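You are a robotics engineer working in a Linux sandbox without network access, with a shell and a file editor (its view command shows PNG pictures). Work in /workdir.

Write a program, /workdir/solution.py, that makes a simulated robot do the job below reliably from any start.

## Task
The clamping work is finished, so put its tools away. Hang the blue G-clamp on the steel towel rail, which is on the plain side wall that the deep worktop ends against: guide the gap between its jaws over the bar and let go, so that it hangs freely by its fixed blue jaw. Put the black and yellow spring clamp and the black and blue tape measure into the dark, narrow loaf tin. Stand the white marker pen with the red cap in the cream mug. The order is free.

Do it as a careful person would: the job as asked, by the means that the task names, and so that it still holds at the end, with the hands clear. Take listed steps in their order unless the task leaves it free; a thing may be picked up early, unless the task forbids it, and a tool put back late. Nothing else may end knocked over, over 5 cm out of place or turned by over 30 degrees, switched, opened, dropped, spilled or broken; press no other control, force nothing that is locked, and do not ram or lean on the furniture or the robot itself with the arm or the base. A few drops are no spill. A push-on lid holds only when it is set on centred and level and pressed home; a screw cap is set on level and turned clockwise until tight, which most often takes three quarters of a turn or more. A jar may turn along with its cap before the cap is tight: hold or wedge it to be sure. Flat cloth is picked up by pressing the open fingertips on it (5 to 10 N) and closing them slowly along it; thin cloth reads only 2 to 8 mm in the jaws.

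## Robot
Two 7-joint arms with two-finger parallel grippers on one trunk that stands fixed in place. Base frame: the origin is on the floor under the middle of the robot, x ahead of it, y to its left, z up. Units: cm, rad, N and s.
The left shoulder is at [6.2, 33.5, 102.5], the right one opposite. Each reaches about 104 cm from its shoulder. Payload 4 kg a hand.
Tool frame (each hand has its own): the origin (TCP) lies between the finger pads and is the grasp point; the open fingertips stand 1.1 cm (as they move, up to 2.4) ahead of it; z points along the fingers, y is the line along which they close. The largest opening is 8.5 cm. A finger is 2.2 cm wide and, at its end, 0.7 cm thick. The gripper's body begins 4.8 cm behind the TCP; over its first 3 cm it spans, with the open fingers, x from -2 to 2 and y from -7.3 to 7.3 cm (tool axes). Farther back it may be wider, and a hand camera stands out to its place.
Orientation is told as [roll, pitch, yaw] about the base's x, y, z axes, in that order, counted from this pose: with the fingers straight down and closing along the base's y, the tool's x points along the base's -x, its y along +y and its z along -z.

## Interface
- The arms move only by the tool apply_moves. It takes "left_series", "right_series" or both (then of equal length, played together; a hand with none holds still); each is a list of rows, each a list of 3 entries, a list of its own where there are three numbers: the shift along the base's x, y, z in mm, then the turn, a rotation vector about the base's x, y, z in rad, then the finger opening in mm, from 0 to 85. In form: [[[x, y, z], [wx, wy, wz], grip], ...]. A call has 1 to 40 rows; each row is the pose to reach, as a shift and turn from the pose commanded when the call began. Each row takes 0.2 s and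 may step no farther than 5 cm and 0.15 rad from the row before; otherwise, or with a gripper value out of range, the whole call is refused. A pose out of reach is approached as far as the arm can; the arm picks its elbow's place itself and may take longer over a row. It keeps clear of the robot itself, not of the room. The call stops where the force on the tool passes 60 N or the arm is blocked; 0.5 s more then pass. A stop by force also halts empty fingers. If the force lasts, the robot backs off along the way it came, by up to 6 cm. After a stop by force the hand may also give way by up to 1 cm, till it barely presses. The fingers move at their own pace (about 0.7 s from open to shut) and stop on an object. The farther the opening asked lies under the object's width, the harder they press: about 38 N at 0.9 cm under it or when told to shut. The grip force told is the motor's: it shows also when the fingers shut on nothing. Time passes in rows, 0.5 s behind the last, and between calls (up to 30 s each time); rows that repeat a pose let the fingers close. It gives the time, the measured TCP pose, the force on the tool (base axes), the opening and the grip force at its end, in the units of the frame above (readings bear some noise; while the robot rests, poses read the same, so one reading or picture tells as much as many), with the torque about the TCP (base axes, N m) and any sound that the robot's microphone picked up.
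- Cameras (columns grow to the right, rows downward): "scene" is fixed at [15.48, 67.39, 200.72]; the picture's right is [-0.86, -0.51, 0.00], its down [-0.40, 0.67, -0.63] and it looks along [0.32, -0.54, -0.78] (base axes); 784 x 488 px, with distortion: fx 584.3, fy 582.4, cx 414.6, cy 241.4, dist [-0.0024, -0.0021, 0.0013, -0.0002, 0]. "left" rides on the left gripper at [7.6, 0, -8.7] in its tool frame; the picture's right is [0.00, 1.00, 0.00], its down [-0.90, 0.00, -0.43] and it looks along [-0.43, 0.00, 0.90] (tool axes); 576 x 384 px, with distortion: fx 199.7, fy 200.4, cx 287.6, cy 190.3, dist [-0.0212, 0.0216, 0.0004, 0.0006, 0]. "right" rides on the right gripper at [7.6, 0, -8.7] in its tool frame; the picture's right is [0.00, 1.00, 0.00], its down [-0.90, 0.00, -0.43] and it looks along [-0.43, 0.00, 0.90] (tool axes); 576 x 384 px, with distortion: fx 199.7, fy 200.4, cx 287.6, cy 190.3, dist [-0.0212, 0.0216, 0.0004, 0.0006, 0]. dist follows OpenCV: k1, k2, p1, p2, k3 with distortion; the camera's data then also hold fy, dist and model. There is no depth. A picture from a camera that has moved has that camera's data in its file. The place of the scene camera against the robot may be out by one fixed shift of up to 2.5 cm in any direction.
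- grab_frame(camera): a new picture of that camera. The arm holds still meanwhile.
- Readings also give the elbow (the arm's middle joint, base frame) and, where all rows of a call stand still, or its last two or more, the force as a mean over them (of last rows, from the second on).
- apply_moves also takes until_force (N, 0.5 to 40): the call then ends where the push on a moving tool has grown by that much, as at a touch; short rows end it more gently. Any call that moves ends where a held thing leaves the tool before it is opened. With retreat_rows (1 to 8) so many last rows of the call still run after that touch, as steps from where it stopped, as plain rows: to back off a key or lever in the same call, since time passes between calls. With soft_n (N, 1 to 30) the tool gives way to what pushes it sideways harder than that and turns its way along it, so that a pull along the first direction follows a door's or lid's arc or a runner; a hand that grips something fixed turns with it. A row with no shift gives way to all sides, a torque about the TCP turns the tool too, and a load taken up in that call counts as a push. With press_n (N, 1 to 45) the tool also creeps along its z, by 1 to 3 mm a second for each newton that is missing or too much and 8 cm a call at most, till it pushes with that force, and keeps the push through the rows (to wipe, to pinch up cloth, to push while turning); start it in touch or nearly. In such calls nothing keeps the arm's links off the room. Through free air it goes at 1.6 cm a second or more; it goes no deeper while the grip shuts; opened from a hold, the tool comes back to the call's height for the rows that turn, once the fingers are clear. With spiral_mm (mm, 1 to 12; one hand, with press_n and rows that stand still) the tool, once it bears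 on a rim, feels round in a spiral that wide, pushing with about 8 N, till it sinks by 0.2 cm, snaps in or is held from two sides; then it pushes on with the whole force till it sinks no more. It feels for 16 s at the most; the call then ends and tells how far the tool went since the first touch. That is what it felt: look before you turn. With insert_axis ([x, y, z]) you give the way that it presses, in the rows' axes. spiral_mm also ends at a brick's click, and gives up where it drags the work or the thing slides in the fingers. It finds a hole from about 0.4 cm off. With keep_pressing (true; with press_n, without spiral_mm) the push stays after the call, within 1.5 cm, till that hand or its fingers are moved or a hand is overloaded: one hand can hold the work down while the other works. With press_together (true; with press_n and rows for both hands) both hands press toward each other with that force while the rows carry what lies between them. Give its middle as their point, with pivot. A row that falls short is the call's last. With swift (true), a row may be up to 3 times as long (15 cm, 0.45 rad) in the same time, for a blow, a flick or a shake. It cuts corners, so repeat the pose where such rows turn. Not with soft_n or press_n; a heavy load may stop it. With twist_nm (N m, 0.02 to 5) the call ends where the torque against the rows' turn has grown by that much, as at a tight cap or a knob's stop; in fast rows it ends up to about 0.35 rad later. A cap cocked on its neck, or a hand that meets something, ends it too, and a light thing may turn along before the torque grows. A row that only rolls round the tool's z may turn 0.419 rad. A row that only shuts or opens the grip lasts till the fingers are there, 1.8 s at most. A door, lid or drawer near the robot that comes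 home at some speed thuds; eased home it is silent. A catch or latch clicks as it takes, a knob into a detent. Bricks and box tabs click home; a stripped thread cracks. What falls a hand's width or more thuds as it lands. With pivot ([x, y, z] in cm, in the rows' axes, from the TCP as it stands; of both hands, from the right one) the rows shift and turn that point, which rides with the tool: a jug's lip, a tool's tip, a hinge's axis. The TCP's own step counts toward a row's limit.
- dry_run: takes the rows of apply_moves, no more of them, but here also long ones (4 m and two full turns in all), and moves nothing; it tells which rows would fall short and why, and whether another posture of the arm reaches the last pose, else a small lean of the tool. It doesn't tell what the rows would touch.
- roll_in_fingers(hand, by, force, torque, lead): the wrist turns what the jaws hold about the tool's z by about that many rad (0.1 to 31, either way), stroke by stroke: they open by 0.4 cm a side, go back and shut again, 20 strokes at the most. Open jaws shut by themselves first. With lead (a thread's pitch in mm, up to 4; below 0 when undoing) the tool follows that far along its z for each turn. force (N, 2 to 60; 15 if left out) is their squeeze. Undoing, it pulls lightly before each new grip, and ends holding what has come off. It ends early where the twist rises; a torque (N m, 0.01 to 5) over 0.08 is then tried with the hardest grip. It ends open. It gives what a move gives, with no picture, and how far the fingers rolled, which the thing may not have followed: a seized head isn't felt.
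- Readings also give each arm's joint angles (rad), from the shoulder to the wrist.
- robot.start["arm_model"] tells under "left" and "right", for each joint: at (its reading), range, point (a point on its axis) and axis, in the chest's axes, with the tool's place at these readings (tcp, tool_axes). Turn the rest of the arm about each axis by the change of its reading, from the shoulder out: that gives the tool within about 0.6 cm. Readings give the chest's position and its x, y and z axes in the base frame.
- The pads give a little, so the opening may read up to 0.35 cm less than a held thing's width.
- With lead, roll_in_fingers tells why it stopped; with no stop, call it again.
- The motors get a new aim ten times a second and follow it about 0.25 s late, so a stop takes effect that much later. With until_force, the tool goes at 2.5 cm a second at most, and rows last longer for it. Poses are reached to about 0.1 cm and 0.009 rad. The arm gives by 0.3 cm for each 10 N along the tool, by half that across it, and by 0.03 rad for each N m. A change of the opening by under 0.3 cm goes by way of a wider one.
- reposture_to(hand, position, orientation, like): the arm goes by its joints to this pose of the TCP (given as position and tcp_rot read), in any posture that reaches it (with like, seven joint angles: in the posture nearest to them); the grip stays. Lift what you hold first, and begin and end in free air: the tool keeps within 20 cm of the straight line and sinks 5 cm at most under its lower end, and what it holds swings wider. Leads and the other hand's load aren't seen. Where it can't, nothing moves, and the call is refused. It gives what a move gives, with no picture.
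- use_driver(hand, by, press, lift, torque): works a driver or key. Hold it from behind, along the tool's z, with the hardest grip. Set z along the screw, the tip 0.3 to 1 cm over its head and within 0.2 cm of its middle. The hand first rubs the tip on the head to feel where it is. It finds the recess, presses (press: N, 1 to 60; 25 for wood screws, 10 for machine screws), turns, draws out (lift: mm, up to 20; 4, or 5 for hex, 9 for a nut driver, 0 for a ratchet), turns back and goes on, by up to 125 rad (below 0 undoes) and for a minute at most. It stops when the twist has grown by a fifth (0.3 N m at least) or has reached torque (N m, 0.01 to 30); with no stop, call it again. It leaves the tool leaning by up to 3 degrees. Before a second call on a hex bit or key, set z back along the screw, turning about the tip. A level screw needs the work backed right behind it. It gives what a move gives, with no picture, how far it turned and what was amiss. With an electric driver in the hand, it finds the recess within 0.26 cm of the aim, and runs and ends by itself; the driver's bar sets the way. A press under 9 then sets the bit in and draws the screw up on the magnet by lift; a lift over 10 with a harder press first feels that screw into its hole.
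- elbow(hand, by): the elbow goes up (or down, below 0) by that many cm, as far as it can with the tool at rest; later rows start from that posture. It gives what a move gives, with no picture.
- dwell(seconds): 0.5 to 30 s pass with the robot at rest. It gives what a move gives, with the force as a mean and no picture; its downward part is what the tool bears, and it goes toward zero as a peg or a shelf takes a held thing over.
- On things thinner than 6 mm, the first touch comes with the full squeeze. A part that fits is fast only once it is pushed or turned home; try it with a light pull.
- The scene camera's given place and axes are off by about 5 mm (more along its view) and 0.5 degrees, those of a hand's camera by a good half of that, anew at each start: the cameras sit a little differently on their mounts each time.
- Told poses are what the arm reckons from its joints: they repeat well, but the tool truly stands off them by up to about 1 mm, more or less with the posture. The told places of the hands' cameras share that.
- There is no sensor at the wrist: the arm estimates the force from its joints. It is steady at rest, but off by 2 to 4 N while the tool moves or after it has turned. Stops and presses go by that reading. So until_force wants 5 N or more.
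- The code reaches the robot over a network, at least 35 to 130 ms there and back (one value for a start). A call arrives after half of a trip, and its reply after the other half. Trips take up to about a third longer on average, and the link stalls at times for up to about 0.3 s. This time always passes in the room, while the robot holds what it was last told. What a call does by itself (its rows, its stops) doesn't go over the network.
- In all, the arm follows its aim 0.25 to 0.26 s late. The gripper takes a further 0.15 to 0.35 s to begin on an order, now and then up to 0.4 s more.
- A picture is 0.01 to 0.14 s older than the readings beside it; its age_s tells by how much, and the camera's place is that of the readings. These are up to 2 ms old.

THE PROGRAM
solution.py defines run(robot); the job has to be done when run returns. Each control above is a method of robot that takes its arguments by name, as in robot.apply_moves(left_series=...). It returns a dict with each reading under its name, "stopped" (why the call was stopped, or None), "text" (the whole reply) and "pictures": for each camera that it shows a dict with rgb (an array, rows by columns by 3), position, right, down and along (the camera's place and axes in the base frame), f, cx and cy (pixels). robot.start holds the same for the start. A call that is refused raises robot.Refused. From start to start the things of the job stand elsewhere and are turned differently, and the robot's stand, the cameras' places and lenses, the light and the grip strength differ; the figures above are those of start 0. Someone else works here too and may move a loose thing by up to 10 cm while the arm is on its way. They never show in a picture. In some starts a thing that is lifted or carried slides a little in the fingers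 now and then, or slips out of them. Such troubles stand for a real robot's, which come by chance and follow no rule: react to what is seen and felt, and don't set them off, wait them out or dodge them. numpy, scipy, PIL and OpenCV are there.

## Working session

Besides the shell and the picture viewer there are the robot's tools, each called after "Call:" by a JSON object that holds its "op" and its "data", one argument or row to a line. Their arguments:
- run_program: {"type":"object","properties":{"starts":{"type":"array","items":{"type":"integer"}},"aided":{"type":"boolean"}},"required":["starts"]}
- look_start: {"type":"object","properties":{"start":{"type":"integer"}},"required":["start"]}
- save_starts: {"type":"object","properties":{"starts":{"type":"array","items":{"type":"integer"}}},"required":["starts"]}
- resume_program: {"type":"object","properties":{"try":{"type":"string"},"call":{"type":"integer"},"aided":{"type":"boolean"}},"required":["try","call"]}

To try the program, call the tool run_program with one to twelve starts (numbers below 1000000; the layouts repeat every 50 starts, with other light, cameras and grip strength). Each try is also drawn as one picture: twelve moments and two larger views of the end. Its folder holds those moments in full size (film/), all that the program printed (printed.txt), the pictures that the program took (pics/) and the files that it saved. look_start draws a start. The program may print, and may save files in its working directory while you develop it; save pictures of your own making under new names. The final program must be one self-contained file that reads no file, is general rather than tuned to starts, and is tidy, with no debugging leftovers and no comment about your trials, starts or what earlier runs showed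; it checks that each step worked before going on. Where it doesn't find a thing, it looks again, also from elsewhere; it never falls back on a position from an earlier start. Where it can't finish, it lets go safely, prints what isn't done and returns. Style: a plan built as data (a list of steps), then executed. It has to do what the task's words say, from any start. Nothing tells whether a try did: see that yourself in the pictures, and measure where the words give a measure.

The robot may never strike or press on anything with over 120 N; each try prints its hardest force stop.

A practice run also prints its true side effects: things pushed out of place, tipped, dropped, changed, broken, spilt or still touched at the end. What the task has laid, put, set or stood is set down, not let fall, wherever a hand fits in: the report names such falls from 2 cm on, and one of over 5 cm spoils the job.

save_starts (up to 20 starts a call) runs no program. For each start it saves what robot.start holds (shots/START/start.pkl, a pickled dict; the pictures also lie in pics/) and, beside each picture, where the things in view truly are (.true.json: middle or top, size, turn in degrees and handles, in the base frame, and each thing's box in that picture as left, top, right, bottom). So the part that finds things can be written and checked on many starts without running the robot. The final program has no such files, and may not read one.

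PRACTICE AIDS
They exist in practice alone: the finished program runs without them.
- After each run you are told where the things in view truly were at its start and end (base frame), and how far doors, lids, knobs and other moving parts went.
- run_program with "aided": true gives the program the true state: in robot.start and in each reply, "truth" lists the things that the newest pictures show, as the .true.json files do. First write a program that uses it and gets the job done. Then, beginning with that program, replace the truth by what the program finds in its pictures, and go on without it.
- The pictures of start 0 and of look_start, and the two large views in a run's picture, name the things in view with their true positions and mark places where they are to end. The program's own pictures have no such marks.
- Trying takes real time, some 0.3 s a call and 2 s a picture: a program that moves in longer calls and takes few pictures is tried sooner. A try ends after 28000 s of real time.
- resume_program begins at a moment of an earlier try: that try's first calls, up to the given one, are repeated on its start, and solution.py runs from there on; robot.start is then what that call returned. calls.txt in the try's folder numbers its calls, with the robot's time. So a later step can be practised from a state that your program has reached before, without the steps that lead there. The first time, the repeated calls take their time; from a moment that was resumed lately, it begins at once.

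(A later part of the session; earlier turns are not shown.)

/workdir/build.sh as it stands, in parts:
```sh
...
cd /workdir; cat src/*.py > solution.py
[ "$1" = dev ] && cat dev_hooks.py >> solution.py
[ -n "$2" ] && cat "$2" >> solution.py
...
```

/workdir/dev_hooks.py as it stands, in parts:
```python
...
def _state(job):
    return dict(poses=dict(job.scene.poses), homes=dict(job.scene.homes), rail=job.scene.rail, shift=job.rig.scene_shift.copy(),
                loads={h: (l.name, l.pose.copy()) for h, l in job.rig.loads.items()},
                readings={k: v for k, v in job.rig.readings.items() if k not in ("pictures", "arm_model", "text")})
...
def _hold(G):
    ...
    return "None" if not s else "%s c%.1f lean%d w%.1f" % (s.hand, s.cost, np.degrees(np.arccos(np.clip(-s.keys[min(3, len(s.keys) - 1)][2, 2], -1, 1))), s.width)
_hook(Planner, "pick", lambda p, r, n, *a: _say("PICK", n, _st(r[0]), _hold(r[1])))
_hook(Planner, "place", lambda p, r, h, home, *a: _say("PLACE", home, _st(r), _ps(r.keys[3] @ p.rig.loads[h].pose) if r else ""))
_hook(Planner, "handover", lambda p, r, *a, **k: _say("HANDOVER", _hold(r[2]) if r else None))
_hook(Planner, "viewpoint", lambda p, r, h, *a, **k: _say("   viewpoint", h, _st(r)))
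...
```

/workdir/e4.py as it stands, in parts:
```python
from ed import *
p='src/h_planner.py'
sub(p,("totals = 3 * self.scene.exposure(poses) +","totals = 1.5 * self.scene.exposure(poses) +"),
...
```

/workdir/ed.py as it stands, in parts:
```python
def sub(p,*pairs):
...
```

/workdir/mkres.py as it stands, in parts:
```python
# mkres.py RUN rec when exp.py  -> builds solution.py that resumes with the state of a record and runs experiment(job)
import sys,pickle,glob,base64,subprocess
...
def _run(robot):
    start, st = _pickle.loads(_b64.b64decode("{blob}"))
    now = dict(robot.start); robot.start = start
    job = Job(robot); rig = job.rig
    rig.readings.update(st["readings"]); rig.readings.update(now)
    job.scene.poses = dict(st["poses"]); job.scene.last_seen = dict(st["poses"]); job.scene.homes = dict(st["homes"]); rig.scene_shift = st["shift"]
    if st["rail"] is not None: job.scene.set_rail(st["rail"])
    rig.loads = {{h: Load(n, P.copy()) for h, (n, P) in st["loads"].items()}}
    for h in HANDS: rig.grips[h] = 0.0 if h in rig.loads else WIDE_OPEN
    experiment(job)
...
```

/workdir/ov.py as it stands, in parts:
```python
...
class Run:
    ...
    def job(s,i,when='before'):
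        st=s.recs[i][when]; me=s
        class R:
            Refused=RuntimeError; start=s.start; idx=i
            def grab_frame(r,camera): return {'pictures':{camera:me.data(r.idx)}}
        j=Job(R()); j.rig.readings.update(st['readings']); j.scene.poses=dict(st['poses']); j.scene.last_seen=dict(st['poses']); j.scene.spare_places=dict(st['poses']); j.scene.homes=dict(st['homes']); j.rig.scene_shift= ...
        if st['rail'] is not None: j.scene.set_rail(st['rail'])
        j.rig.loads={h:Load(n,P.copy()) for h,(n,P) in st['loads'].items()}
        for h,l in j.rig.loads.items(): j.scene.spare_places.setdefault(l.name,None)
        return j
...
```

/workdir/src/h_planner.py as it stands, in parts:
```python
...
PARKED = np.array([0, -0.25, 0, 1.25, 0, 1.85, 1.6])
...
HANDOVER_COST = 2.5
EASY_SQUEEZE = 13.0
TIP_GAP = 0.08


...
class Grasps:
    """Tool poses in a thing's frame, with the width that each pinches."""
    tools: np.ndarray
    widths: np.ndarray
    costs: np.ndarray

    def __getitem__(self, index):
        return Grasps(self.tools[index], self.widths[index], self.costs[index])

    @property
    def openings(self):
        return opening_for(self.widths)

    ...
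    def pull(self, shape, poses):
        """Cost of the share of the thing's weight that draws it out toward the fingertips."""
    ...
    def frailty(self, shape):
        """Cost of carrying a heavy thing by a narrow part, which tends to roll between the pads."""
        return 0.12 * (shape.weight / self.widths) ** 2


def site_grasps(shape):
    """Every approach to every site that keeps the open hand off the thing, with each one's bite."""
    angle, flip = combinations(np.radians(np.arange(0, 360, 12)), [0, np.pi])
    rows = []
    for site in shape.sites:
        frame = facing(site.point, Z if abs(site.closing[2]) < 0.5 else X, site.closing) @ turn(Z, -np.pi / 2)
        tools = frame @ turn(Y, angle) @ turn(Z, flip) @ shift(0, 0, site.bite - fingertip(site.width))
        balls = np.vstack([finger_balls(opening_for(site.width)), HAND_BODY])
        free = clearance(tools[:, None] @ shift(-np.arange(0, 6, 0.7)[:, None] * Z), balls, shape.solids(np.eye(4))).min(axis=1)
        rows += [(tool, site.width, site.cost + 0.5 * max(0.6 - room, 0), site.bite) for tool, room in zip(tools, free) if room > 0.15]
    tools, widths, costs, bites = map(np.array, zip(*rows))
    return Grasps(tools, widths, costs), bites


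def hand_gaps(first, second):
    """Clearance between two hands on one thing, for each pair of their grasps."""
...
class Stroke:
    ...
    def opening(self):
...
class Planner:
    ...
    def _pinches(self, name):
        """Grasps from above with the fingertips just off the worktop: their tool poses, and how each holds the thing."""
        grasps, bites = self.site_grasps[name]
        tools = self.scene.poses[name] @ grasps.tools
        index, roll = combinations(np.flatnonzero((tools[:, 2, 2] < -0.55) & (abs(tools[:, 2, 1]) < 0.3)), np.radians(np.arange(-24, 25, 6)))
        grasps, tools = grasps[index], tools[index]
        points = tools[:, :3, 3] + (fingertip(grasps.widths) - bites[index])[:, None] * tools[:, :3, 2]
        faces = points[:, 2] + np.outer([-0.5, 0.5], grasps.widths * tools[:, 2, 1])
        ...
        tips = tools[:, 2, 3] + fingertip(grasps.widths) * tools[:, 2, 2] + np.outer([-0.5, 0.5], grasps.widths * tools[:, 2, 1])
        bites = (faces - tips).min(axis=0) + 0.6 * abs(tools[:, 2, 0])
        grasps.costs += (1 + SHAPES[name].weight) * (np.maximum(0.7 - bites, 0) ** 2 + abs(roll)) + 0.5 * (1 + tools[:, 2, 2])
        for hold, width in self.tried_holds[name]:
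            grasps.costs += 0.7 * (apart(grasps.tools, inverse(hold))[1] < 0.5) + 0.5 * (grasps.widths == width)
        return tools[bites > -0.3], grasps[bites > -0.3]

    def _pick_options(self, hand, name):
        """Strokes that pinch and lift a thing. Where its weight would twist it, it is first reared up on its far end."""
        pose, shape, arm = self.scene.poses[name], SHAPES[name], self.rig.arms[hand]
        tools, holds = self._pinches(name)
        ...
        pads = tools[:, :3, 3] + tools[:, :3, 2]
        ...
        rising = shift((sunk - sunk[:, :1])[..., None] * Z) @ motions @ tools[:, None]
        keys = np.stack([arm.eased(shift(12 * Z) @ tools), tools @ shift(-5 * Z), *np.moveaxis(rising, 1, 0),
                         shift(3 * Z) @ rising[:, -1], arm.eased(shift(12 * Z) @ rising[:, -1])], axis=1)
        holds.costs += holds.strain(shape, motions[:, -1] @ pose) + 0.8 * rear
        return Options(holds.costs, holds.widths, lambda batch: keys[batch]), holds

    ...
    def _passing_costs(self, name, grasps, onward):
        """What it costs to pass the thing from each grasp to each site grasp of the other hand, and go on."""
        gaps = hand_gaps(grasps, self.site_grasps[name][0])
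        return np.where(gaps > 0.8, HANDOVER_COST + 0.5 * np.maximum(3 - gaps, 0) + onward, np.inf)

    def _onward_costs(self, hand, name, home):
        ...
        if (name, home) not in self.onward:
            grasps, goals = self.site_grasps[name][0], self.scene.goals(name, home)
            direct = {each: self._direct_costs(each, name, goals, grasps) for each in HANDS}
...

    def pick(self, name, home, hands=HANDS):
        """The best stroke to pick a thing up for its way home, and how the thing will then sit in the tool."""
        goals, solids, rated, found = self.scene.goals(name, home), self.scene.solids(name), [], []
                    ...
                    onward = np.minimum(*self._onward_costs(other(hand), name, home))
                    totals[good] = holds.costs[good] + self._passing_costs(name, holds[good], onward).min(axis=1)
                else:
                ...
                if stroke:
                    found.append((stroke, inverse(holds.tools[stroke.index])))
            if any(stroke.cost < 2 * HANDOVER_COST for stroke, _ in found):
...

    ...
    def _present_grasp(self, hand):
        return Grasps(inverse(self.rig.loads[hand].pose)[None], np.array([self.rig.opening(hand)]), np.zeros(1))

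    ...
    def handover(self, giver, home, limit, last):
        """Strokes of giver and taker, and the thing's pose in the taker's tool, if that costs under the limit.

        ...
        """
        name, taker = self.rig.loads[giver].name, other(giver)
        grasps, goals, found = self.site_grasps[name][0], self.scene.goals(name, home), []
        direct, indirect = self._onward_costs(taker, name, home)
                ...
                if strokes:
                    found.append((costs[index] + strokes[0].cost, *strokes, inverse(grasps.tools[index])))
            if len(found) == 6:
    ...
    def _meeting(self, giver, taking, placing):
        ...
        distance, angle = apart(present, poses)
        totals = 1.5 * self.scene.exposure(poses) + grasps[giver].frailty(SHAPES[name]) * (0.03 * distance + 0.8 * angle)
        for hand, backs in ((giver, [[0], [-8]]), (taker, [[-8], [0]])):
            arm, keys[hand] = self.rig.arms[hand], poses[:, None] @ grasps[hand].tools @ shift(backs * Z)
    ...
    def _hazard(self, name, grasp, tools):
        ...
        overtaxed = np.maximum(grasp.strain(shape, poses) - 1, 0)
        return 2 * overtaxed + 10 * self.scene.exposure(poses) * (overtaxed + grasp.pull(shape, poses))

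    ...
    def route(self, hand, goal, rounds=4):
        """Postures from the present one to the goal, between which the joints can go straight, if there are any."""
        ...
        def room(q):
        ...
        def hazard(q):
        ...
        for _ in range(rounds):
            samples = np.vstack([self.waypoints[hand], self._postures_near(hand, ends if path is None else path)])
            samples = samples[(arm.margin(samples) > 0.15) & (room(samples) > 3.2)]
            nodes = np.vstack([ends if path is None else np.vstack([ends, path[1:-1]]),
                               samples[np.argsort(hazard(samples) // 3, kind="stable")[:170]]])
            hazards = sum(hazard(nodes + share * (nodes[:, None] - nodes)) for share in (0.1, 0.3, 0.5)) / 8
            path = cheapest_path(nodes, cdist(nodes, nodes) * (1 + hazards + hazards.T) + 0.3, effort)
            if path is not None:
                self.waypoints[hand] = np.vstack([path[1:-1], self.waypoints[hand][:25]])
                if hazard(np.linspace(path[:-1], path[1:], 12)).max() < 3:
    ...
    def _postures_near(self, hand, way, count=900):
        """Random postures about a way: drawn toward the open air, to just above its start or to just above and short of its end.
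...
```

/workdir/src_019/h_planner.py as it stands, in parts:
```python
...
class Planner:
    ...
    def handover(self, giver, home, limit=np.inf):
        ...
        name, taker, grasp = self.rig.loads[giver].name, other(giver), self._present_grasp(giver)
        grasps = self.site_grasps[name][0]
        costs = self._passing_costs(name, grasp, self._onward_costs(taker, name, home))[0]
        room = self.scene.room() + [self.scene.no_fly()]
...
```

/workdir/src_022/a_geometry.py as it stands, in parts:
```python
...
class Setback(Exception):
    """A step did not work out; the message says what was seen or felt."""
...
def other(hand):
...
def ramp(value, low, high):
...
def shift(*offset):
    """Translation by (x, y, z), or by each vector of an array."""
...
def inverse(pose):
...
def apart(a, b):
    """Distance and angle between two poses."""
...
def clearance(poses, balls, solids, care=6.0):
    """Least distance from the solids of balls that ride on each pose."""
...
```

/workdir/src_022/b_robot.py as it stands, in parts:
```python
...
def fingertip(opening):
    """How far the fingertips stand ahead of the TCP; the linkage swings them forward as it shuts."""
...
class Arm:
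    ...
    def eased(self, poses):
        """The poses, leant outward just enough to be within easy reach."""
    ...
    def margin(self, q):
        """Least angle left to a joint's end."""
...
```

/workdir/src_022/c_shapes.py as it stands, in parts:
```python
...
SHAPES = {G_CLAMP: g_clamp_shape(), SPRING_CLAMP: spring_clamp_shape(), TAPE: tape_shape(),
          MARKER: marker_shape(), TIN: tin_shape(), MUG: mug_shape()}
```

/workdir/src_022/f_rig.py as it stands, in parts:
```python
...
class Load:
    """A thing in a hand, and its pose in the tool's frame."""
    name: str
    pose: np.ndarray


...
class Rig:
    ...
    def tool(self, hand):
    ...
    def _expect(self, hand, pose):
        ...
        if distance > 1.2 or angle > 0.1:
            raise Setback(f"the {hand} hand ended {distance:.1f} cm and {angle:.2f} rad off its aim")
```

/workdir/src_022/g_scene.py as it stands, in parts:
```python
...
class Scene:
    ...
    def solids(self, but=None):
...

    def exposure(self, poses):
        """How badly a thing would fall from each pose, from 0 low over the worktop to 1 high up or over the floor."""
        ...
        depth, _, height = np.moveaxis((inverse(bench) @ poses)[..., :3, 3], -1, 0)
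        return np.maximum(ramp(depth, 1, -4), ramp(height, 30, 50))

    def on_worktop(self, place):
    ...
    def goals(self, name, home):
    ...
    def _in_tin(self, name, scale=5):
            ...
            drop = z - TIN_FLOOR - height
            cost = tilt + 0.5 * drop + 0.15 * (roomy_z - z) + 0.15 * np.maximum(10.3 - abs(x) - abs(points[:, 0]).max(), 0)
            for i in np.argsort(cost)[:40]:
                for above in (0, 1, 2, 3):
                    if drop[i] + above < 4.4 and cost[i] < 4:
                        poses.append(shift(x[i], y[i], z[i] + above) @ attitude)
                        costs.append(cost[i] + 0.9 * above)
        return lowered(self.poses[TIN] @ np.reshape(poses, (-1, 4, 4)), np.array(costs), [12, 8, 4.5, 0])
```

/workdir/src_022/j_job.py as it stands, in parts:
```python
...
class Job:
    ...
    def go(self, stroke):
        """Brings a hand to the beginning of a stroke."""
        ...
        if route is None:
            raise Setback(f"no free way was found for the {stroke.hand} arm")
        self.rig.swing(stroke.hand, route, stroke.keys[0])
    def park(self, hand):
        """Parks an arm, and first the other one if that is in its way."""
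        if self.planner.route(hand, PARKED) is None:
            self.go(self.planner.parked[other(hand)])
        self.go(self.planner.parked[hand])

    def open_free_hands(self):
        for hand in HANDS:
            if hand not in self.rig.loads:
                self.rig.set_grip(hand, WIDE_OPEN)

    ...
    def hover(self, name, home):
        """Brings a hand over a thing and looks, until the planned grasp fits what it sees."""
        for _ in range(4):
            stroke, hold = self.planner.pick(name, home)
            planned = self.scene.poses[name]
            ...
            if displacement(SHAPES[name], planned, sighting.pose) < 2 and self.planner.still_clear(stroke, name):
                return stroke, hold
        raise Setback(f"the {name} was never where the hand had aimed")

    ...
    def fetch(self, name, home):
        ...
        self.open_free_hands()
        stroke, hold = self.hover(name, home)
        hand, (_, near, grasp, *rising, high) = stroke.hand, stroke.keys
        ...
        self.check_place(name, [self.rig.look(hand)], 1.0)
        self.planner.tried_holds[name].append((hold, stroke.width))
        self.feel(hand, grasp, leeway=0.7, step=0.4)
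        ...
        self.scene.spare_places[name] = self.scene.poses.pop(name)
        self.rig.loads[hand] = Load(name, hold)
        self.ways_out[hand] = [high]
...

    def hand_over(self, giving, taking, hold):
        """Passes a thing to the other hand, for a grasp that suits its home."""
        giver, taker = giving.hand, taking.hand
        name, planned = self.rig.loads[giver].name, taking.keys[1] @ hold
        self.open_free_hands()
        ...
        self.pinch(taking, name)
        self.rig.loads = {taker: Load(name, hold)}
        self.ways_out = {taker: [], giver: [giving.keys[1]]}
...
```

View /workdir/view/o.png

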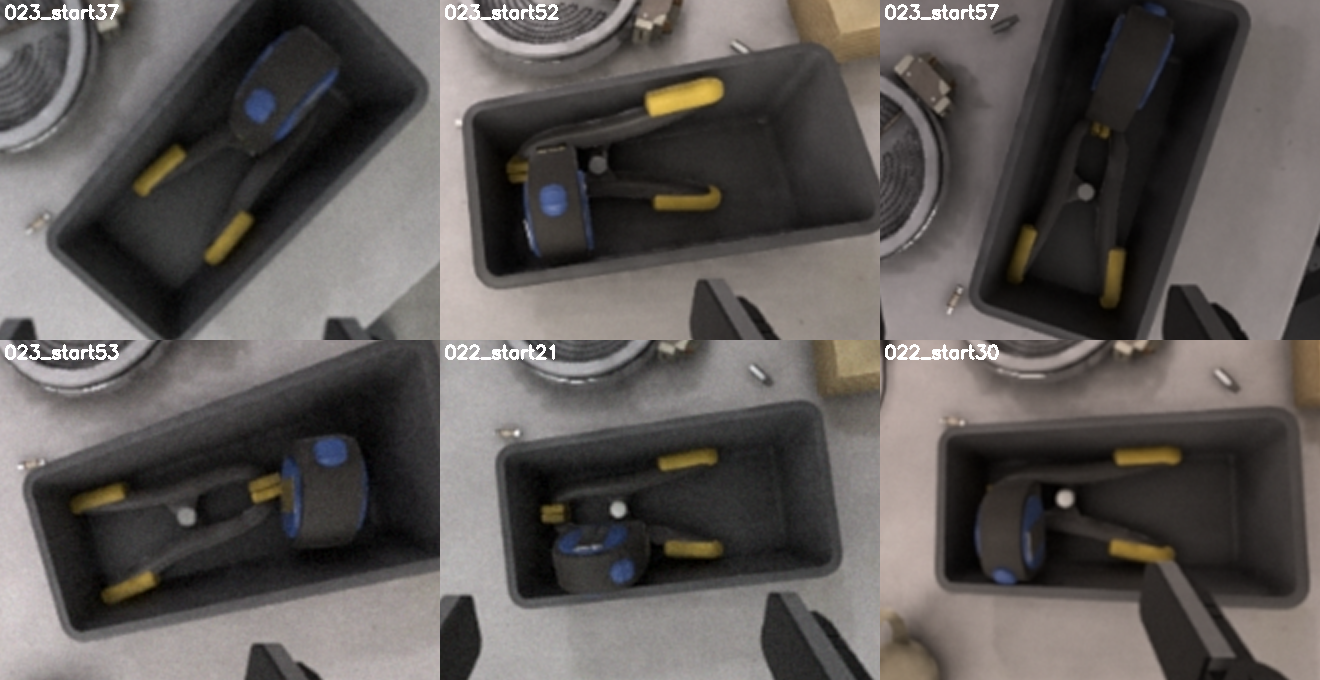

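```bash
cd /workdir && cat src/d_vision.py; cat tp1.py; cat g40.sh
```

```text
# ------------------------------------------------------------------- vision

COLOUR_WEIGHTS = {"blue": 1.0, "yellow": 1.0, "red": 1.0, "red-dot": 1.0, "cream": 1.0,
                  "dark": 0.6, "hollow": 0.6, "shaded": 0.5, "steel": 0.4, "white": 0.3}


class Picture:
    """A camera picture as hue and lightness, with the distance at which the robot blocks each pixel."""

    def __init__(self, data, robot_balls):
        self.eye = np.array(data["position"], float)
        self.axes = np.array([data["right"], data["down"], data["along"]], float).T
        self.focal = np.array([data["f"], data.get("fy", data["f"])])
        self.centre = np.array([data["cx"], data["cy"]])
        self.lens = data.get("dist", np.zeros(5))
        logs = np.log(cv2.GaussianBlur(np.asarray(data["rgb"], np.float32), (0, 0), 0.7) + 6)
        self.light = logs.mean(axis=2)
        hue = logs[..., :2] - logs[..., 1:]
        hue -= np.median(hue[self.light > np.median(self.light)], axis=0)
        self.cover = self._cover(robot_balls)
        self.layers = np.dstack([hue, self.light, self.cover])

    def _cover(self, balls):
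        rows, columns = self.light.shape
        rays = self.rays(np.dstack(np.meshgrid(np.arange(1.5, columns, 4), np.arange(1.5, rows, 4))))
        cover = np.full(rays.shape[:2], 999, np.float32)
        for centre, radius in zip(balls[:, :3] - self.eye, balls[:, 3]):
            distance = np.linalg.norm(centre)
            if distance > radius + 2:
                hit = rays @ centre > np.sqrt(distance ** 2 - radius ** 2)
                cover[hit] = np.minimum(cover[hit], distance - radius)
        return cv2.resize(cover, (columns, rows), interpolation=cv2.INTER_NEAREST)

    def rays(self, pixels):
        plane = (pixels - self.centre) / self.focal
        return unit(plane @ self.axes[:, :2].T + self.axes[:, 2])

    def pixels(self, points):
        local = ((points - self.eye) @ self.axes).astype(np.float32)
        depth = np.maximum(local[..., 2], 1e-3)
        x, y = np.clip(local[..., 0] / depth, -3, 3), np.clip(local[..., 1] / depth, -3, 3)
        k1, k2, p1, p2, k3 = map(float, self.lens)
        r = np.minimum(x * x + y * y, 3.5)
        scale = 1 + r * (k1 + r * (k2 + r * k3))
        u = (x * scale + 2 * p1 * x * y + p2 * (r + 2 * x * x)) * float(self.focal[0]) + float(self.centre[0])
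        v = (y * scale + 2 * p2 * x * y + p1 * (r + 2 * y * y)) * float(self.focal[1]) + float(self.centre[1])
        return np.where(local[..., 2] > 1, u, np.float32(-9)), v

    def sample(self, layers, points):
        """The layers' values where a grid of points appears; zero outside the picture."""
        return cv2.remap(layers, *self.pixels(points), cv2.INTER_LINEAR)


def colour_maps(reddish, yellowish, light, glint, sparkle):
    """How surely each pixel shows each colour, from 0 to 1.

    light is relative to the wider surroundings and glint to the nearest ones; sparkle is fine contrast.
    """
    blue = ramp(-yellowish - 0.5 * reddish, 0.10, 0.30)
    yellow = ramp(yellowish - np.maximum(reddish - 0.2, 0), 0.20, 0.50)
    red = ramp(reddish - 0.7 * np.maximum(yellowish, 0), 0.15, 0.50)
    cream = ramp(yellowish, 0.03, 0.11) * ramp(reddish - 0.4 * yellowish, 0.14, 0.06)
    plain = 1 - np.maximum(np.maximum(blue, yellow), red)
    dark = plain * ramp(light, -0.35, -0.85)
    return {"blue": blue, "yellow": yellow, "red": red, "red-dot": red, "cream": cream,
            "shaded": cream * ramp(light, -0.15, -0.5), "dark": dark, "hollow": dark,
            "white": plain * ramp(glint, 0.0, 0.08), "steel": plain * ramp(sparkle, 0.015, 0.06)}


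@dataclass
class Sighting:
    """match: how well the visible share of the thing has its colours; outline: how well its edges fit."""
    pose: np.ndarray = None
    match: float = 0.0
    visible: float = 0.0
    outline: float = 0.0

    @property
    def merit(self):
        return self.match * self.visible + min(self.match, 0.15) * (1 - self.visible)

    @property
    def rank(self):
        return self.merit + self.outline


class Patch:
    """The part of a picture that falls on a square plane, made ready to compare with one shape."""

    def __init__(self, picture, shape, plane, half, scale, others):
        self.shape, self.plane, self.scale, self.middle = shape, plane, scale, int(half * scale)
        self.to_plane = inverse(plane)
        self.eye = carry(self.to_plane, picture.eye[None])[0]
        self.offsets = np.arange(-self.middle, self.middle + 1) / scale
        points = plane[:3, 3] + self.offsets[None, :, None] * plane[:3, 0] + self.offsets[:, None, None] * plane[:3, 1]
        reddish, yellowish, light, cover = np.moveaxis(picture.sample(picture.layers, points), -1, 0)
        free = cover > np.linalg.norm(points - picture.eye, axis=-1) + 3
        light = np.where(free, light - np.percentile(light[free], 75), 0) if free.any() else 0 * light
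        maps = colour_maps(reddish, yellowish, light, light - self._blur(light, 1.2),
                           self._blur(abs(light - self._blur(light, 0.4)), 0.25))
        shown = np.dstack([maps[colour] for colour in shape.colours]).astype(np.float32)
        telling = np.array([COLOUR_WEIGHTS[colour] == 1 for colour in shape.colours])
        self.known = free[..., None] | (telling & (shown > 0.5))
        for neighbour, pose in others:
            outline = cv2.dilate(self.draw(pose, neighbour).max(axis=2), np.ones((3, 3))) > 0
            nearer = np.linalg.norm(pose[:3, 3] - picture.eye) < np.linalg.norm(plane[:3, 3] - picture.eye) + 4
            if nearer and not (neighbour.walls and neighbour.parts[0].box.at(pose).distance(plane[:3, 3]) < 0):
                self.known[outline] &= telling & (shown[outline] > 0.5)
            self.known[outline] &= [colour.replace("hollow", "dark") not in neighbour.colours for colour in shape.colours]
        self.shown = np.where(self.known, shown, 0).astype(np.float32)
        self.weights = np.array([COLOUR_WEIGHTS[colour] for colour in shape.colours], np.float32)
        by_light = [colour in ("dark", "hollow") for colour in shape.colours]
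        relief = (np.where(by_light, -3 * light[..., None], self.shown) * self.known).astype(np.float32)
        relief -= self._blur(relief, 0.6) / np.maximum(self._blur(self.known.astype(np.float32), 0.6), 1e-3)
        self.gain = (self.known * self.weights * (self.shown - 0.5 + relief)).astype(np.float32)

    def _blur(self, layers, width):
        return cv2.GaussianBlur(layers, (0, 0), width * self.scale).reshape(layers.shape)

    def draw(self, pose, shape=None):
        """One layer for each of the shape's colours, set where the camera would see it."""
        shape, local = shape or self.shape, self.to_plane @ pose
        rays = carry(local, shape.corners) - self.eye
        reach = abs(self.eye[2]) / np.maximum(-np.sign(self.eye[2]) * rays[:, 2], 0.5)
        spots = (((self.eye[:2] + rays[:, :2] * reach[:, None]) * self.scale + self.middle) * 16).astype(np.int32)
        canvas = np.zeros((len(self.offsets), len(self.offsets), len(shape.colours)), np.float32)
        for i in np.argsort(-np.linalg.norm(carry(local, shape.middles) - self.eye, axis=1)):
            hull = cv2.convexHull(spots[shape.spans[i]:shape.spans[i + 1]])
            cv2.fillConvexPoly(canvas, hull, shape.paints[i], shift=4)
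        return canvas

    def fit(self, pose):
        """Area by which the picture bears a pose out."""
        return float(np.vdot(self.draw(pose), self.gain)) / self.scale ** 2

    def _ring(self, canvas):
        layer = canvas[..., self.shape.colours.index(self.shape.key)]
        inner, outer = (cv2.dilate(layer, cv2.getStructuringElement(cv2.MORPH_ELLIPSE, (size, size)))
                        for size in (2 * int(width * self.scale) + 1 for width in (0.8, 2.8)))
        return outer - inner

    def judge(self, pose):
        """The sighting of the thing at a pose."""
        canvas, key = self.draw(pose), self.shape.colours.index(self.shape.key)
        visible = (canvas * self.known).sum(axis=(0, 1))
        matched = (canvas * self.shown).sum(axis=(0, 1)) / (visible + 0.1 * self.scale ** 2)
        ring = self._ring(canvas) * self.known[..., key]
        spill = (ring * self.shown[..., key]).sum() / (ring.sum() + 1)
        match = min(matched[key], np.average(matched, weights=self.weights * (visible > 0) + 1e-6)) - spill
        areas = canvas.sum(axis=(0, 1)) + 1
        return Sighting(pose, match, np.average(visible / areas, weights=self.weights),
                        np.vdot(canvas, self.gain) / (areas @ self.weights))

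    def sweep(self, pose):
        """A rough match for the pose shifted to each pixel of the plane."""
        canvas, key = self.draw(pose), self.shape.colours.index(self.shape.key)
        ring = self._ring(canvas)
        areas = canvas.sum(axis=(0, 1))
        weights = self.weights * (areas > 3 * self.scale ** 2)
        stencil = canvas / (areas + 1) * weights / (weights.sum() + 0.01)
        stencil[..., key] -= ring / (ring.sum() + 1)
        rows, columns = np.nonzero(stencil.any(axis=2))
        top, left = rows.min(initial=self.middle), columns.min(initial=self.middle)
        stencil = stencil[top:rows.max(initial=self.middle) + 1, left:columns.max(initial=self.middle) + 1]
        shown = np.where(self.known, self.shown, np.float32(0.25))
        return sum(cv2.filter2D(shown[..., i], -1, stencil[..., i], anchor=(int(self.middle - left), int(self.middle - top)))
                   for i in range(len(self.weights)))


def polish(score, pose, frame, freedoms, step=0.7, lever=6.0):
    """Climbs to the best pose nearby; freedoms index the frame's three shifts and three turns."""
    def moved(amounts):
        motion = np.zeros(6)
        motion[freedoms] = amounts
        change = shift(motion[:3])
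        change[:3, :3] = cv2.Rodrigues(motion[3:] / lever)[0]
        return frame @ change @ inverse(frame) @ pose

    best = np.zeros(len(freedoms))
    for size in (step, -step / 2):
        simplex = best + size * np.eye(len(best) + 1, len(best), -1)
        best = minimize(lambda amounts: -score(moved(amounts)), best, method="Nelder-Mead",
                        options={"initial_simplex": simplex, "xatol": 0.06, "fatol": np.inf}).x
    return moved(best)


def close_patch(picture, shape, poses, others):
    """A patch that faces the camera and takes in the thing at a pose, or at each of several."""
    places = carry(poses, shape.centre[None]).reshape(-1, 3)
    middle = places.mean(axis=0)
    half = shape.radius + 4 + np.linalg.norm(places - middle, axis=1).max()
    return Patch(picture, shape, facing(middle, middle - picture.eye, picture.axes[:, 0]), half, min(5.0, 100 / half), others)


def settle(shape, picture, pose, others):
    """Fits a thing that rests on a level surface near a given pose."""
    patch = close_patch(picture, shape, pose, others)
    return patch.judge(polish(patch.fit, pose, shift(pose[:3, 3]), [0, 1, 5]))


def guesses(shape, picture, place, reach, others, level):
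    """Rough matches (score, pose) for a thing that rests within reach of a place."""
    plane = shift(place[0], place[1], level + carry(shape.rests[0], shape.centre[None])[0, 2])
    patch = Patch(picture, shape, plane, reach + shape.radius + 3, min(2.5, 22 / shape.radius), others)
    if patch.shown[..., shape.colours.index(shape.key)].max() < 0.5:
        return
    yaws = np.radians(np.arange(0, 180 if shape.symmetric else 360, 12))
    poses = np.array([flat(place[0], place[1], yaw, level) @ rest for rest in shape.rests for yaw in yaws])
    scores = np.array([patch.sweep(pose) for pose in poses])
    xs, ys = np.meshgrid(patch.offsets, patch.offsets)
    scores[:, np.maximum(abs(xs), abs(ys)) > reach] = -9
    for _ in range(5):
        index, row, column = np.unravel_index(scores.argmax(), scores.shape)
        x, y = xs[row, column], ys[row, column]
        yield scores[index, row, column], shift(x, y, 0) @ poses[index]
        alike = apart(poses, poses[index])[1] < 0.7
        scores[alike[:, None, None] & (np.hypot(xs - x, ys - y) < shape.radius / 2)] = -9


def seek(shape, picture, places, reach, others, level=WORKTOP):
    """The best match for a thing that rests near one of the places, if anything there has its colour."""
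    rough = sorted((guess for place in places for guess in guesses(shape, picture, place, reach, others, level)),
                   key=lambda guess: -guess[0])
    sightings = [settle(shape, picture, pose, others) for score, pose in rough[:8] if score > rough[0][0] - 0.25]
    return max(sightings, key=lambda sighting: sighting.rank, default=Sighting())
from lib import *
import warnings; warnings.simplefilter("ignore")
class Fake:
    Refused=RuntimeError
    def __init__(s,d): s.start=d
def setq(rig,h,q,w=None):
    P=rig.arms[h].chain(q)[2]; rig.readings[h+'_joint angles']=q; rig.readings[h+'_position']=P[:3,3]
    rig.readings[h+'_tcp_rot']=Rotation.from_matrix((P@FINGERS_DOWN)[:3,:3]).as_euler('xyz')
    if w is not None: rig.readings[h+'_gripper_width']=w
def lean(P): return int(round(np.degrees(np.arccos(np.clip(-P[2,2],-1,1)))))
def desc(G):
    g=inverse(G); p=g[:3,3]+g[:3,2]*1.5; return '(%.1f,%.0f %s)'%(p[0],p[1],'xyz'[abs(g[:3,1]).argmax()])
def trial(s,jit=0,seed=0,only=None):
    d,T=load(s); rig=Rig(Fake(d)); sc=Scene(); rng=np.random.default_rng(seed)
    sc.poses={n:true_pose(n,T) for n in SHAPES if true_pose(n,T) is not None}
    if MUG not in sc.poses: sc.poses[MUG]=sc.poses[TIN]@shift(-25,-8,0) if (sc.poses[TIN]@shift(-25,0,0))[1,3]>sc.poses[TIN][1,3] else sc.poses[TIN]@shift(25,8,0)
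    for n in (only or []):
        if jit: a=rng.uniform(0,7); sc.poses[n]=shift(sc.poses[n][:3,3]+jit*np.array([np.cos(a),np.sin(a),0]))@turn(Z,rng.uniform(0,7))@shift(-sc.poses[n][:3,3])@sc.poses[n]
    sc.spare_places=dict(sc.poses); sc.last_seen=dict(sc.poses); sc.set_rail(true_pose('towel rail',T)); pl=Planner(rig,sc); out=[]; notes=[]
    def go(st):
        o=other(st.hand)
        r=pl.route(st.hand,st.posture)
        if r is None: raise Setback('route')
        if st.hand in rig.loads and rig.loads[st.hand].name==G_CLAMP:
            W=np.concatenate([np.linspace(a,b,15) for a,b in zip(r,r[1:])]); P=rig.arms[st.hand].chain(W)[2]@rig.loads[st.hand].pose
            N=EASY_SQUEEZE*np.sqrt(pl._present_grasp(st.hand).strain(SHAPES[G_CLAMP],P)); off=sc.exposure(P)>.5; D=-rig.arms[st.hand].chain(W)[2][:,2,2]; notes.append('N%d/%d,d%.1f'%(N.max(),N[off].max(initial=0),D[off].max(initial=0)))
        setq(rig,st.hand,st.posture); return len(r)-2
    for h in HANDS: go(pl.parked[h])
    for n,home in ((G_CLAMP,RAIL),(SPRING_CLAMP,TIN),(TAPE,TIN),(MARKER,MUG)):
        if only and n not in only: continue
        t0=time.time(); txt=n[:2]+':'
        try:
            st,G=pl.pick(n,home); h=st.hand; v=go(st)
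            txt+='%s%s l%d r%d c%.1f'%(h[0].upper(),desc(G),lean(st.keys[2]),np.degrees(abs(np.arcsin(st.keys[2][2,1]))),st.cost)+(' rear%d'%np.degrees(apart(st.keys[2],st.keys[5])[1]+.01)).replace(' rear0','')
            q=st.posture
            for K in st.keys: q=rig.arms[h].follow(q,K,8)[0]
            rig.loads[h]=Load(n,G); setq(rig,h,q,st.width); del sc.poses[n]
            for k in range(3):
                st=pl.place(h,home); lim=st.cost if st else np.inf
                ho=pl.handover(h,home,lim,k==1) if lim>HANDOVER_COST+1.5 and k<2 else None
                if not ho: break
                v+=go(ho[0]); setq(rig,other(h),rig.joints(other(h)),ho[1].opening); v+=go(ho[1]); del rig.loads[h]; setq(rig,h,rig.arms[h].follow(ho[0].posture,ho[0].keys[1])[0]); g=h; h=other(h)
                rig.loads[h]=Load(n,ho[2]); setq(rig,h,rig.arms[h].follow(ho[1].posture,ho[1].keys[1])[0],ho[1].width); v+=go(pl.parked[g]); txt+=' >%s%s e%.1f'%(h[0].upper(),desc(ho[2]),sc.exposure(ho[1].keys[1]@ho[2]))
            if st is None: raise Setback('no place')
            v+=go(st); P=st.keys[3]@rig.loads[h].pose; sc.poses[n]=P; sc.homes[n]=home; del rig.loads[h]
            txt+=' put l%d c%.1f'%(lean(st.keys[3]),st.cost)+(' z%.1f'%(P[2,3]-90) if home==TIN else ' sk%d'%np.degrees(wrap(yaw_of(inverse(sc.rail)@P@turn(Z,np.pi/2))-np.pi/2)) if home==RAIL else '')
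            if home==TIN: sc.poses[n]=flat(P[0,3],P[1,3],yaw_of(P),90.4)@SHAPES[n].rests[0]
            v+=go(pl.parked[h]); txt+=' v%d'%v
        except Setback as e: txt+=' FAIL '+str(e); rig.loads.clear(); [setq(rig,h,pl.parked[h].posture) for h in HANDS]
        out.append(txt+' %.0fs'%(time.time()-t0))
    print(s,*out,' '.join(notes),sep=' | ',flush=True)
if __name__=='__main__':
    only=[n for n in SHAPES if n[:2] in os.environ.get('ONLY','')]
    for s in map(int,sys.argv[1:]): trial(s,only=only,jit=float(os.environ.get('JIT',0)),seed=s+100*int(os.environ.get('SEED',0)))
export OMP_NUM_THREADS=1 OPENBLAS_NUM_THREADS=1; (python tp1.py $(seq 0 2 39) > /tmp/a.txt 2>&1 & python tp1.py $(seq 1 2 39) > /tmp/b.txt 2>&1; wait); sort -n -s /tmp/a.txt /tmp/b.txt
```

```bash
cd /workdir && grep -n -A3 "^class .*\(Setback\|Exception\)" src/*.py | head -30; sed -n 1,45p src/a_geometry.py; python - <<'E'
from ed import *
sub('src/h_planner.py',
("TIP_GAP = 0.08\n","TIP_GAP = -0.05\n"),
('''    """Tool poses in a thing's frame, with the width that each pinches."""
    tools: np.ndarray
    widths: np.ndarray
''','''    """Tool poses in a thing's frame, with the width that each pinches and how far the fingertips reach past it."""
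    tools: np.ndarray
    widths: np.ndarray
    bites: np.ndarray
'''),
("return Grasps(self.tools[index], self.widths[index], self.costs[index])\n","""return Grasps(self.tools[index], self.widths[index], self.bites[index], self.costs[index])

    def load(self, name, index):
        return Load(name, inverse(self.tools[index]), self.bites[index])
"""),
('''        """Cost of carrying a heavy thing by a narrow part, which tends to roll between the pads."""
        return 0.12 * (shape.weight / self.widths) ** 2
''','''        """Cost of carrying a heavy thing by a narrow part, which can roll between the pads, or with their very tips."""
        return 0.12 * (shape.weight / self.widths) ** 2 + 0.26 * (shape.weight * np.maximum(1.05 - self.bites, 0)) ** 2
'''),
('''keeps the open hand off the thing, with each one's bite."""''','''keeps the open hand off the thing."""'''),
('''(tool, site.width, site.cost + 0.5 * max(0.6 - room, 0), site.bite) for tool, room in zip(tools, free) if room > 0.15]
    tools, widths, costs, bites = map(np.array, zip(*rows))
    return Grasps(tools, widths, costs), bites
''','''(tool, site.width, site.bite, site.cost + 0.5 * max(0.6 - room, 0)) for tool, room in zip(tools, free) if room > 0.15]
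    return Grasps(*map(np.array, zip(*rows)))
'''),
("with the fingertips just off the worktop:","with the fingertips no lower than the worktop:"),
("        grasps, bites = self.site_grasps[name]\n","        grasps = self.site_grasps[name]\n"),
("(fingertip(grasps.widths) - bites[index])","(fingertip(grasps.widths) - grasps.bites)"),
("        bites = (faces - tips).min(axis=0)","        grasps.bites = (faces - tips).min(axis=0)"),
("np.maximum(0.7 - bites, 0) ** 2","np.maximum(0.83 - grasps.bites, 0) ** 2"),
('''        for hold, width in self.tried_holds[name]:
            grasps.costs += 0.7 * (apart(grasps.tools, inverse(hold))[1] < 0.5)''','''        for pose, width in self.tried_holds[name]:
            grasps.costs += 0.7 * (apart(grasps.tools, inverse(pose))[1] < 0.5)'''),
("return tools[bites > -0.3], grasps[bites > -0.3]","return tools[grasps.bites > -0.2], grasps[grasps.bites > -0.2]"),
('''        """Strokes that pinch and lift a thing. Where its weight would twist it, it is first reared up on its far end."""
''','''        """Strokes that pinch a thing and lift it away from the edge.

        Where its weight would twist it, it is first reared up on its far end.
        """
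'''),
('''        keys = np.stack([arm.eased(shift(12 * Z) @ tools), tools @ shift(-5 * Z), *np.moveaxis(rising, 1, 0),
                         shift(3 * Z) @ rising[:, -1], arm.eased(shift(12 * Z) @ rising[:, -1])], axis=1)
''','''        lifted = [arm.eased(shift(self.scene.inward(name) + height * Z) @ rising[:, -1]) for height in (3.5, 12)]
        keys = np.stack([arm.eased(shift(12 * Z) @ tools), tools @ shift(-5 * Z), *np.moveaxis(rising, 1, 0),
                         shift(2 * Z) @ rising[:, -1], *lifted], axis=1)
'''),
("hand_gaps(grasps, self.site_grasps[name][0])","hand_gaps(grasps, self.site_grasps[name])"),
("grasps, goals = self.site_grasps[name][0], self.scene.goals(name, home)","grasps, goals = self.site_grasps[name], self.scene.goals(name, home)"),
("and how the thing will then sit in the tool.","and the load that it gives."),
("totals[good] = holds.costs[good] + self._passing_costs(name, holds[good], onward).min(axis=1)",
 "totals[good] = holds.costs[good] + self._passing_costs(name, holds[good], onward).min(axis=1)"),
("found.append((stroke, inverse(holds.tools[stroke.index])))","found.append((stroke, holds.load(name, stroke.index)))"),
("        return np.where(gaps > 0.8, HANDOVER_COST + 0.5 * np.maximum(3 - gaps, 0) + onward, np.inf)",
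 "        costs = HANDOVER_COST + 0.3 * grasps.frailty(SHAPES[name])[:, None] + 0.5 * np.maximum(3 - gaps, 0) + onward\n        return np.where(gaps > 0.8, costs, np.inf)"),
("        return Grasps(inverse(self.rig.loads[hand].pose)[None], np.array([self.rig.opening(hand)]), np.zeros(1))",
 "        load = self.rig.loads[hand]\n        return Grasps(*(np.array([each]) for each in (inverse(load.pose), self.rig.opening(hand), load.bite, 0.0)))"),
("Strokes of giver and taker, and the thing's pose in the taker's tool, if","Strokes of giver and taker, and the taker's load, if"),
("grasps, goals, found = self.site_grasps[name][0], self","grasps, goals, found = self.site_grasps[name], self"),
("*strokes, inverse(grasps.tools[index])))","*strokes, grasps.load(name, index)))"),
("        totals = 1.5 * self.scene.exposure(poses) + grasps[giver].frailty(SHAPES[name]) * (0.03 * distance + 0.8 * angle)\n",
 "        totals = grasps[giver].frailty(SHAPES[name]) * (0.02 * distance + 0.5 * angle + self.scene.exposure(poses, caution=10))\n        totals += 1.5 * self.scene.exposure(poses)\n"),
("return 2 * overtaxed + 10 * self.scene.exposure(poses) * (overtaxed + grasp.pull(shape, poses))",
 "return 2 * overtaxed + self.scene.exposure(poses) * (10 * (overtaxed + grasp.pull(shape, poses)) + 0.6 * grasp.frailty(shape))"),
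('''            samples = np.vstack([self.waypoints[hand], self._postures_near(hand, ends if path is None else path)])
            samples = samples[(arm.margin(samples) > 0.15) & (room(samples) > 3.2)]
            nodes = np.vstack([ends if path is None else np.vstack([ends, path[1:-1]]),
                               samples[np.argsort(hazard(samples) // 3, kind="stable")[:170]]])
''','''            known, fresh = (each[(arm.margin(each) > 0.15) & (room(each) > 3.2)]
                            for each in (self.waypoints[hand], self._postures_near(hand, ends if path is None else path)))
            nodes = np.vstack([ends, known, fresh[np.argsort(hazard(fresh) // 3, kind="stable")[:150]]])
'''),
("self.waypoints[hand] = np.vstack([path[1:-1], self.waypoints[hand][:25]])",
 "older = self.waypoints[hand][cdist(self.waypoints[hand], path).min(axis=1) > 0]\n                self.waypoints[hand] = np.vstack([path[1:-1], older[:25]])"),
)
sub('src/f_rig.py',('''    """A thing in a hand, and its pose in the tool's frame."""
    name: str
    pose: np.ndarray
''','''    """A thing in a hand, its pose in the tool's frame, and how far the fingertips reach past where they pinch it."""
    name: str
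    pose: np.ndarray
    bite: float
'''),
('''raise Setback(f"the {hand} hand ended''','''raise Blocked(f"the {hand} hand ended'''))
sub('src/g_scene.py',
('''    def exposure(self, poses):''','''    def exposure(self, poses, caution=0):'''),
("return np.maximum(ramp(depth, 1, -4), ramp(height, 30, 50))\n",'''return np.maximum(ramp(depth, 1 + caution, -4), ramp(height, 30 - 1.5 * caution, 50))

    def inward(self, name):
        """The shift that takes a thing away from the worktop's edge as far as there is room for it."""
        if self.bench is None:
            return np.zeros(3)
        poses = shift(np.arange(1, 6)[:, None] * self.bench[:3, 0]) @ self.poses[name]
        useful = (clearance(poses, SHAPES[name].balls, self.solids(name)) > 0) & ((inverse(self.bench) @ poses)[:, 0, 3] < 9)
        return np.cumprod(useful).sum() * self.bench[:3, 0]
'''),
("cost = tilt + 0.5 * drop + 0.15","cost = tilt + (0.6 + 0.3 * drop) * drop + 0.15"),
("if drop[i] + above < 4.4 and cost[i] < 4:","if drop[i] + above < 4.4 and cost[i] < 7:"),
("costs.append(cost[i] + 0.9 * above)","costs.append(cost[i] + (0.8 + 0.25 * above) * above)"),
)
sub('src/j_job.py',
('''raise Setback(f"no free way was found''','''raise Blocked(f"no free way was found'''),
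('''        if self.planner.route(hand, PARKED) is None:
            self.go(self.planner.parked[other(hand)])
        self.go(self.planner.parked[hand])
''','''        try:
            self.go(self.planner.parked[hand])
        except Blocked:
            self.go(self.planner.parked[other(hand)])
            self.go(self.planner.parked[hand])
'''),
("            stroke, hold = self.planner.pick(name, home)","            stroke, load = self.planner.pick(name, home)"),
("                return stroke, hold\n","                return stroke, load\n"),
("stroke, hold = self.hover(name, home)","stroke, load = self.hover(name, home)"),
("append((hold, stroke.width))","append((load.pose, stroke.width))"),
("self.rig.loads[hand] = Load(name, hold)","self.rig.loads[hand] = load"),
("def hand_over(self, giving, taking, hold):","def hand_over(self, giving, taking, load):"),
("name, planned = self.rig.loads[giver].name, taking.keys[1] @ hold","name, planned = load.name, taking.keys[1] @ load.pose"),
("{taker: Load(name, hold)}","{taker: load}"),
)
sub('dev_hooks.py',("_hold(r[1])))","_hold(r[1].pose), 'bite%.2f' % r[1].bite))"),("_hold(r[2]) if r","_hold(r[2].pose) if r"),
 ("loads={h: (l.name, l.pose.copy()) for h, l in job.rig.loads.items()},","loads={h: (l.name, l.pose.copy()) for h, l in job.rig.loads.items()}, bites={h: l.bite for h, l in job.rig.loads.items()},"))
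sub('ov.py',("Load(n,P.copy())","Load(n,P.copy(),st.get('bites',{}).get(h,0.8))"))
sub('mkres.py',("Load(n, P.copy())","Load(n, P.copy(), st.get('bites',{{}}).get(h,0.8))"))
sub('tp1.py',("g=inverse(G); p","g=inverse(G.pose); p"),("rig.loads[h]=Load(n,G)","rig.loads[h]=G; txt+=' b%.2f'%G.bite"),("rig.loads[h]=Load(n,ho[2])","rig.loads[h]=ho[2]"),
("sc.exposure(ho[1].keys[1]@ho[2]))","sc.exposure(ho[1].keys[1]@ho[2].pose))+'(%d,%d)'%tuple((inverse(sc.bench)@ho[1].keys[1]@ho[2].pose)[[0,2],3])"))
E
```

```text
src/a_geometry.py:22:class Setback(Exception):
src/a_geometry.py-23-    """A step did not work out; the message says what was seen or felt."""
src/a_geometry.py-24-
src/a_geometry.py-25-
src/a_geometry.py:26:class Refusal(Setback):
src/a_geometry.py-27-    """The robot would not make a move."""
src/a_geometry.py-28-
src/a_geometry.py-29-
src/a_geometry.py:30:class DeadEnd(Setback):
src/a_geometry.py-31-    """Trying the same again at once would not help."""
src/a_geometry.py-32-
src/a_geometry.py-33-
--
src/f_rig.py:12:class Dropped(Setback):
src/f_rig.py-13-    def __init__(self, name, pose):
src/f_rig.py-14-        super().__init__(f"the {name} left the fingers")
src/f_rig.py-15-        self.name, self.pose = name, pose
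"""Puts the clamping tools away: G-clamp on the towel rail, spring clamp and
tape measure in the loaf tin, marker pen in the mug.

Lengths are in cm, angles in rad. A pose is a 4 x 4 matrix in the base frame.
"""
from dataclasses import dataclass, field
from itertools import islice

import cv2
import numpy as np
from scipy.optimize import minimize
from scipy.sparse.csgraph import dijkstra
from scipy.spatial.distance import cdist
from scipy.spatial.transform import Rotation

HANDS = ("left", "right")
WORKTOP = 90.0
X, Y, Z = np.eye(3)
FINGERS_DOWN = np.diag([-1.0, 1.0, -1.0, 1.0])


class Setback(Exception):
    """A step did not work out; the message says what was seen or felt."""


class Refusal(Setback):
    """The robot would not make a move."""


class DeadEnd(Setback):
    """Trying the same again at once would not help."""


def other(hand):
    return HANDS[1 - HANDS.index(hand)]


# ---------------------------------------------------------------- geometry

def unit(v):
    v = np.asarray(v, float)
    return v / (np.linalg.norm(v, axis=-1, keepdims=True) + 1e-12)


def wrap(angle):
```

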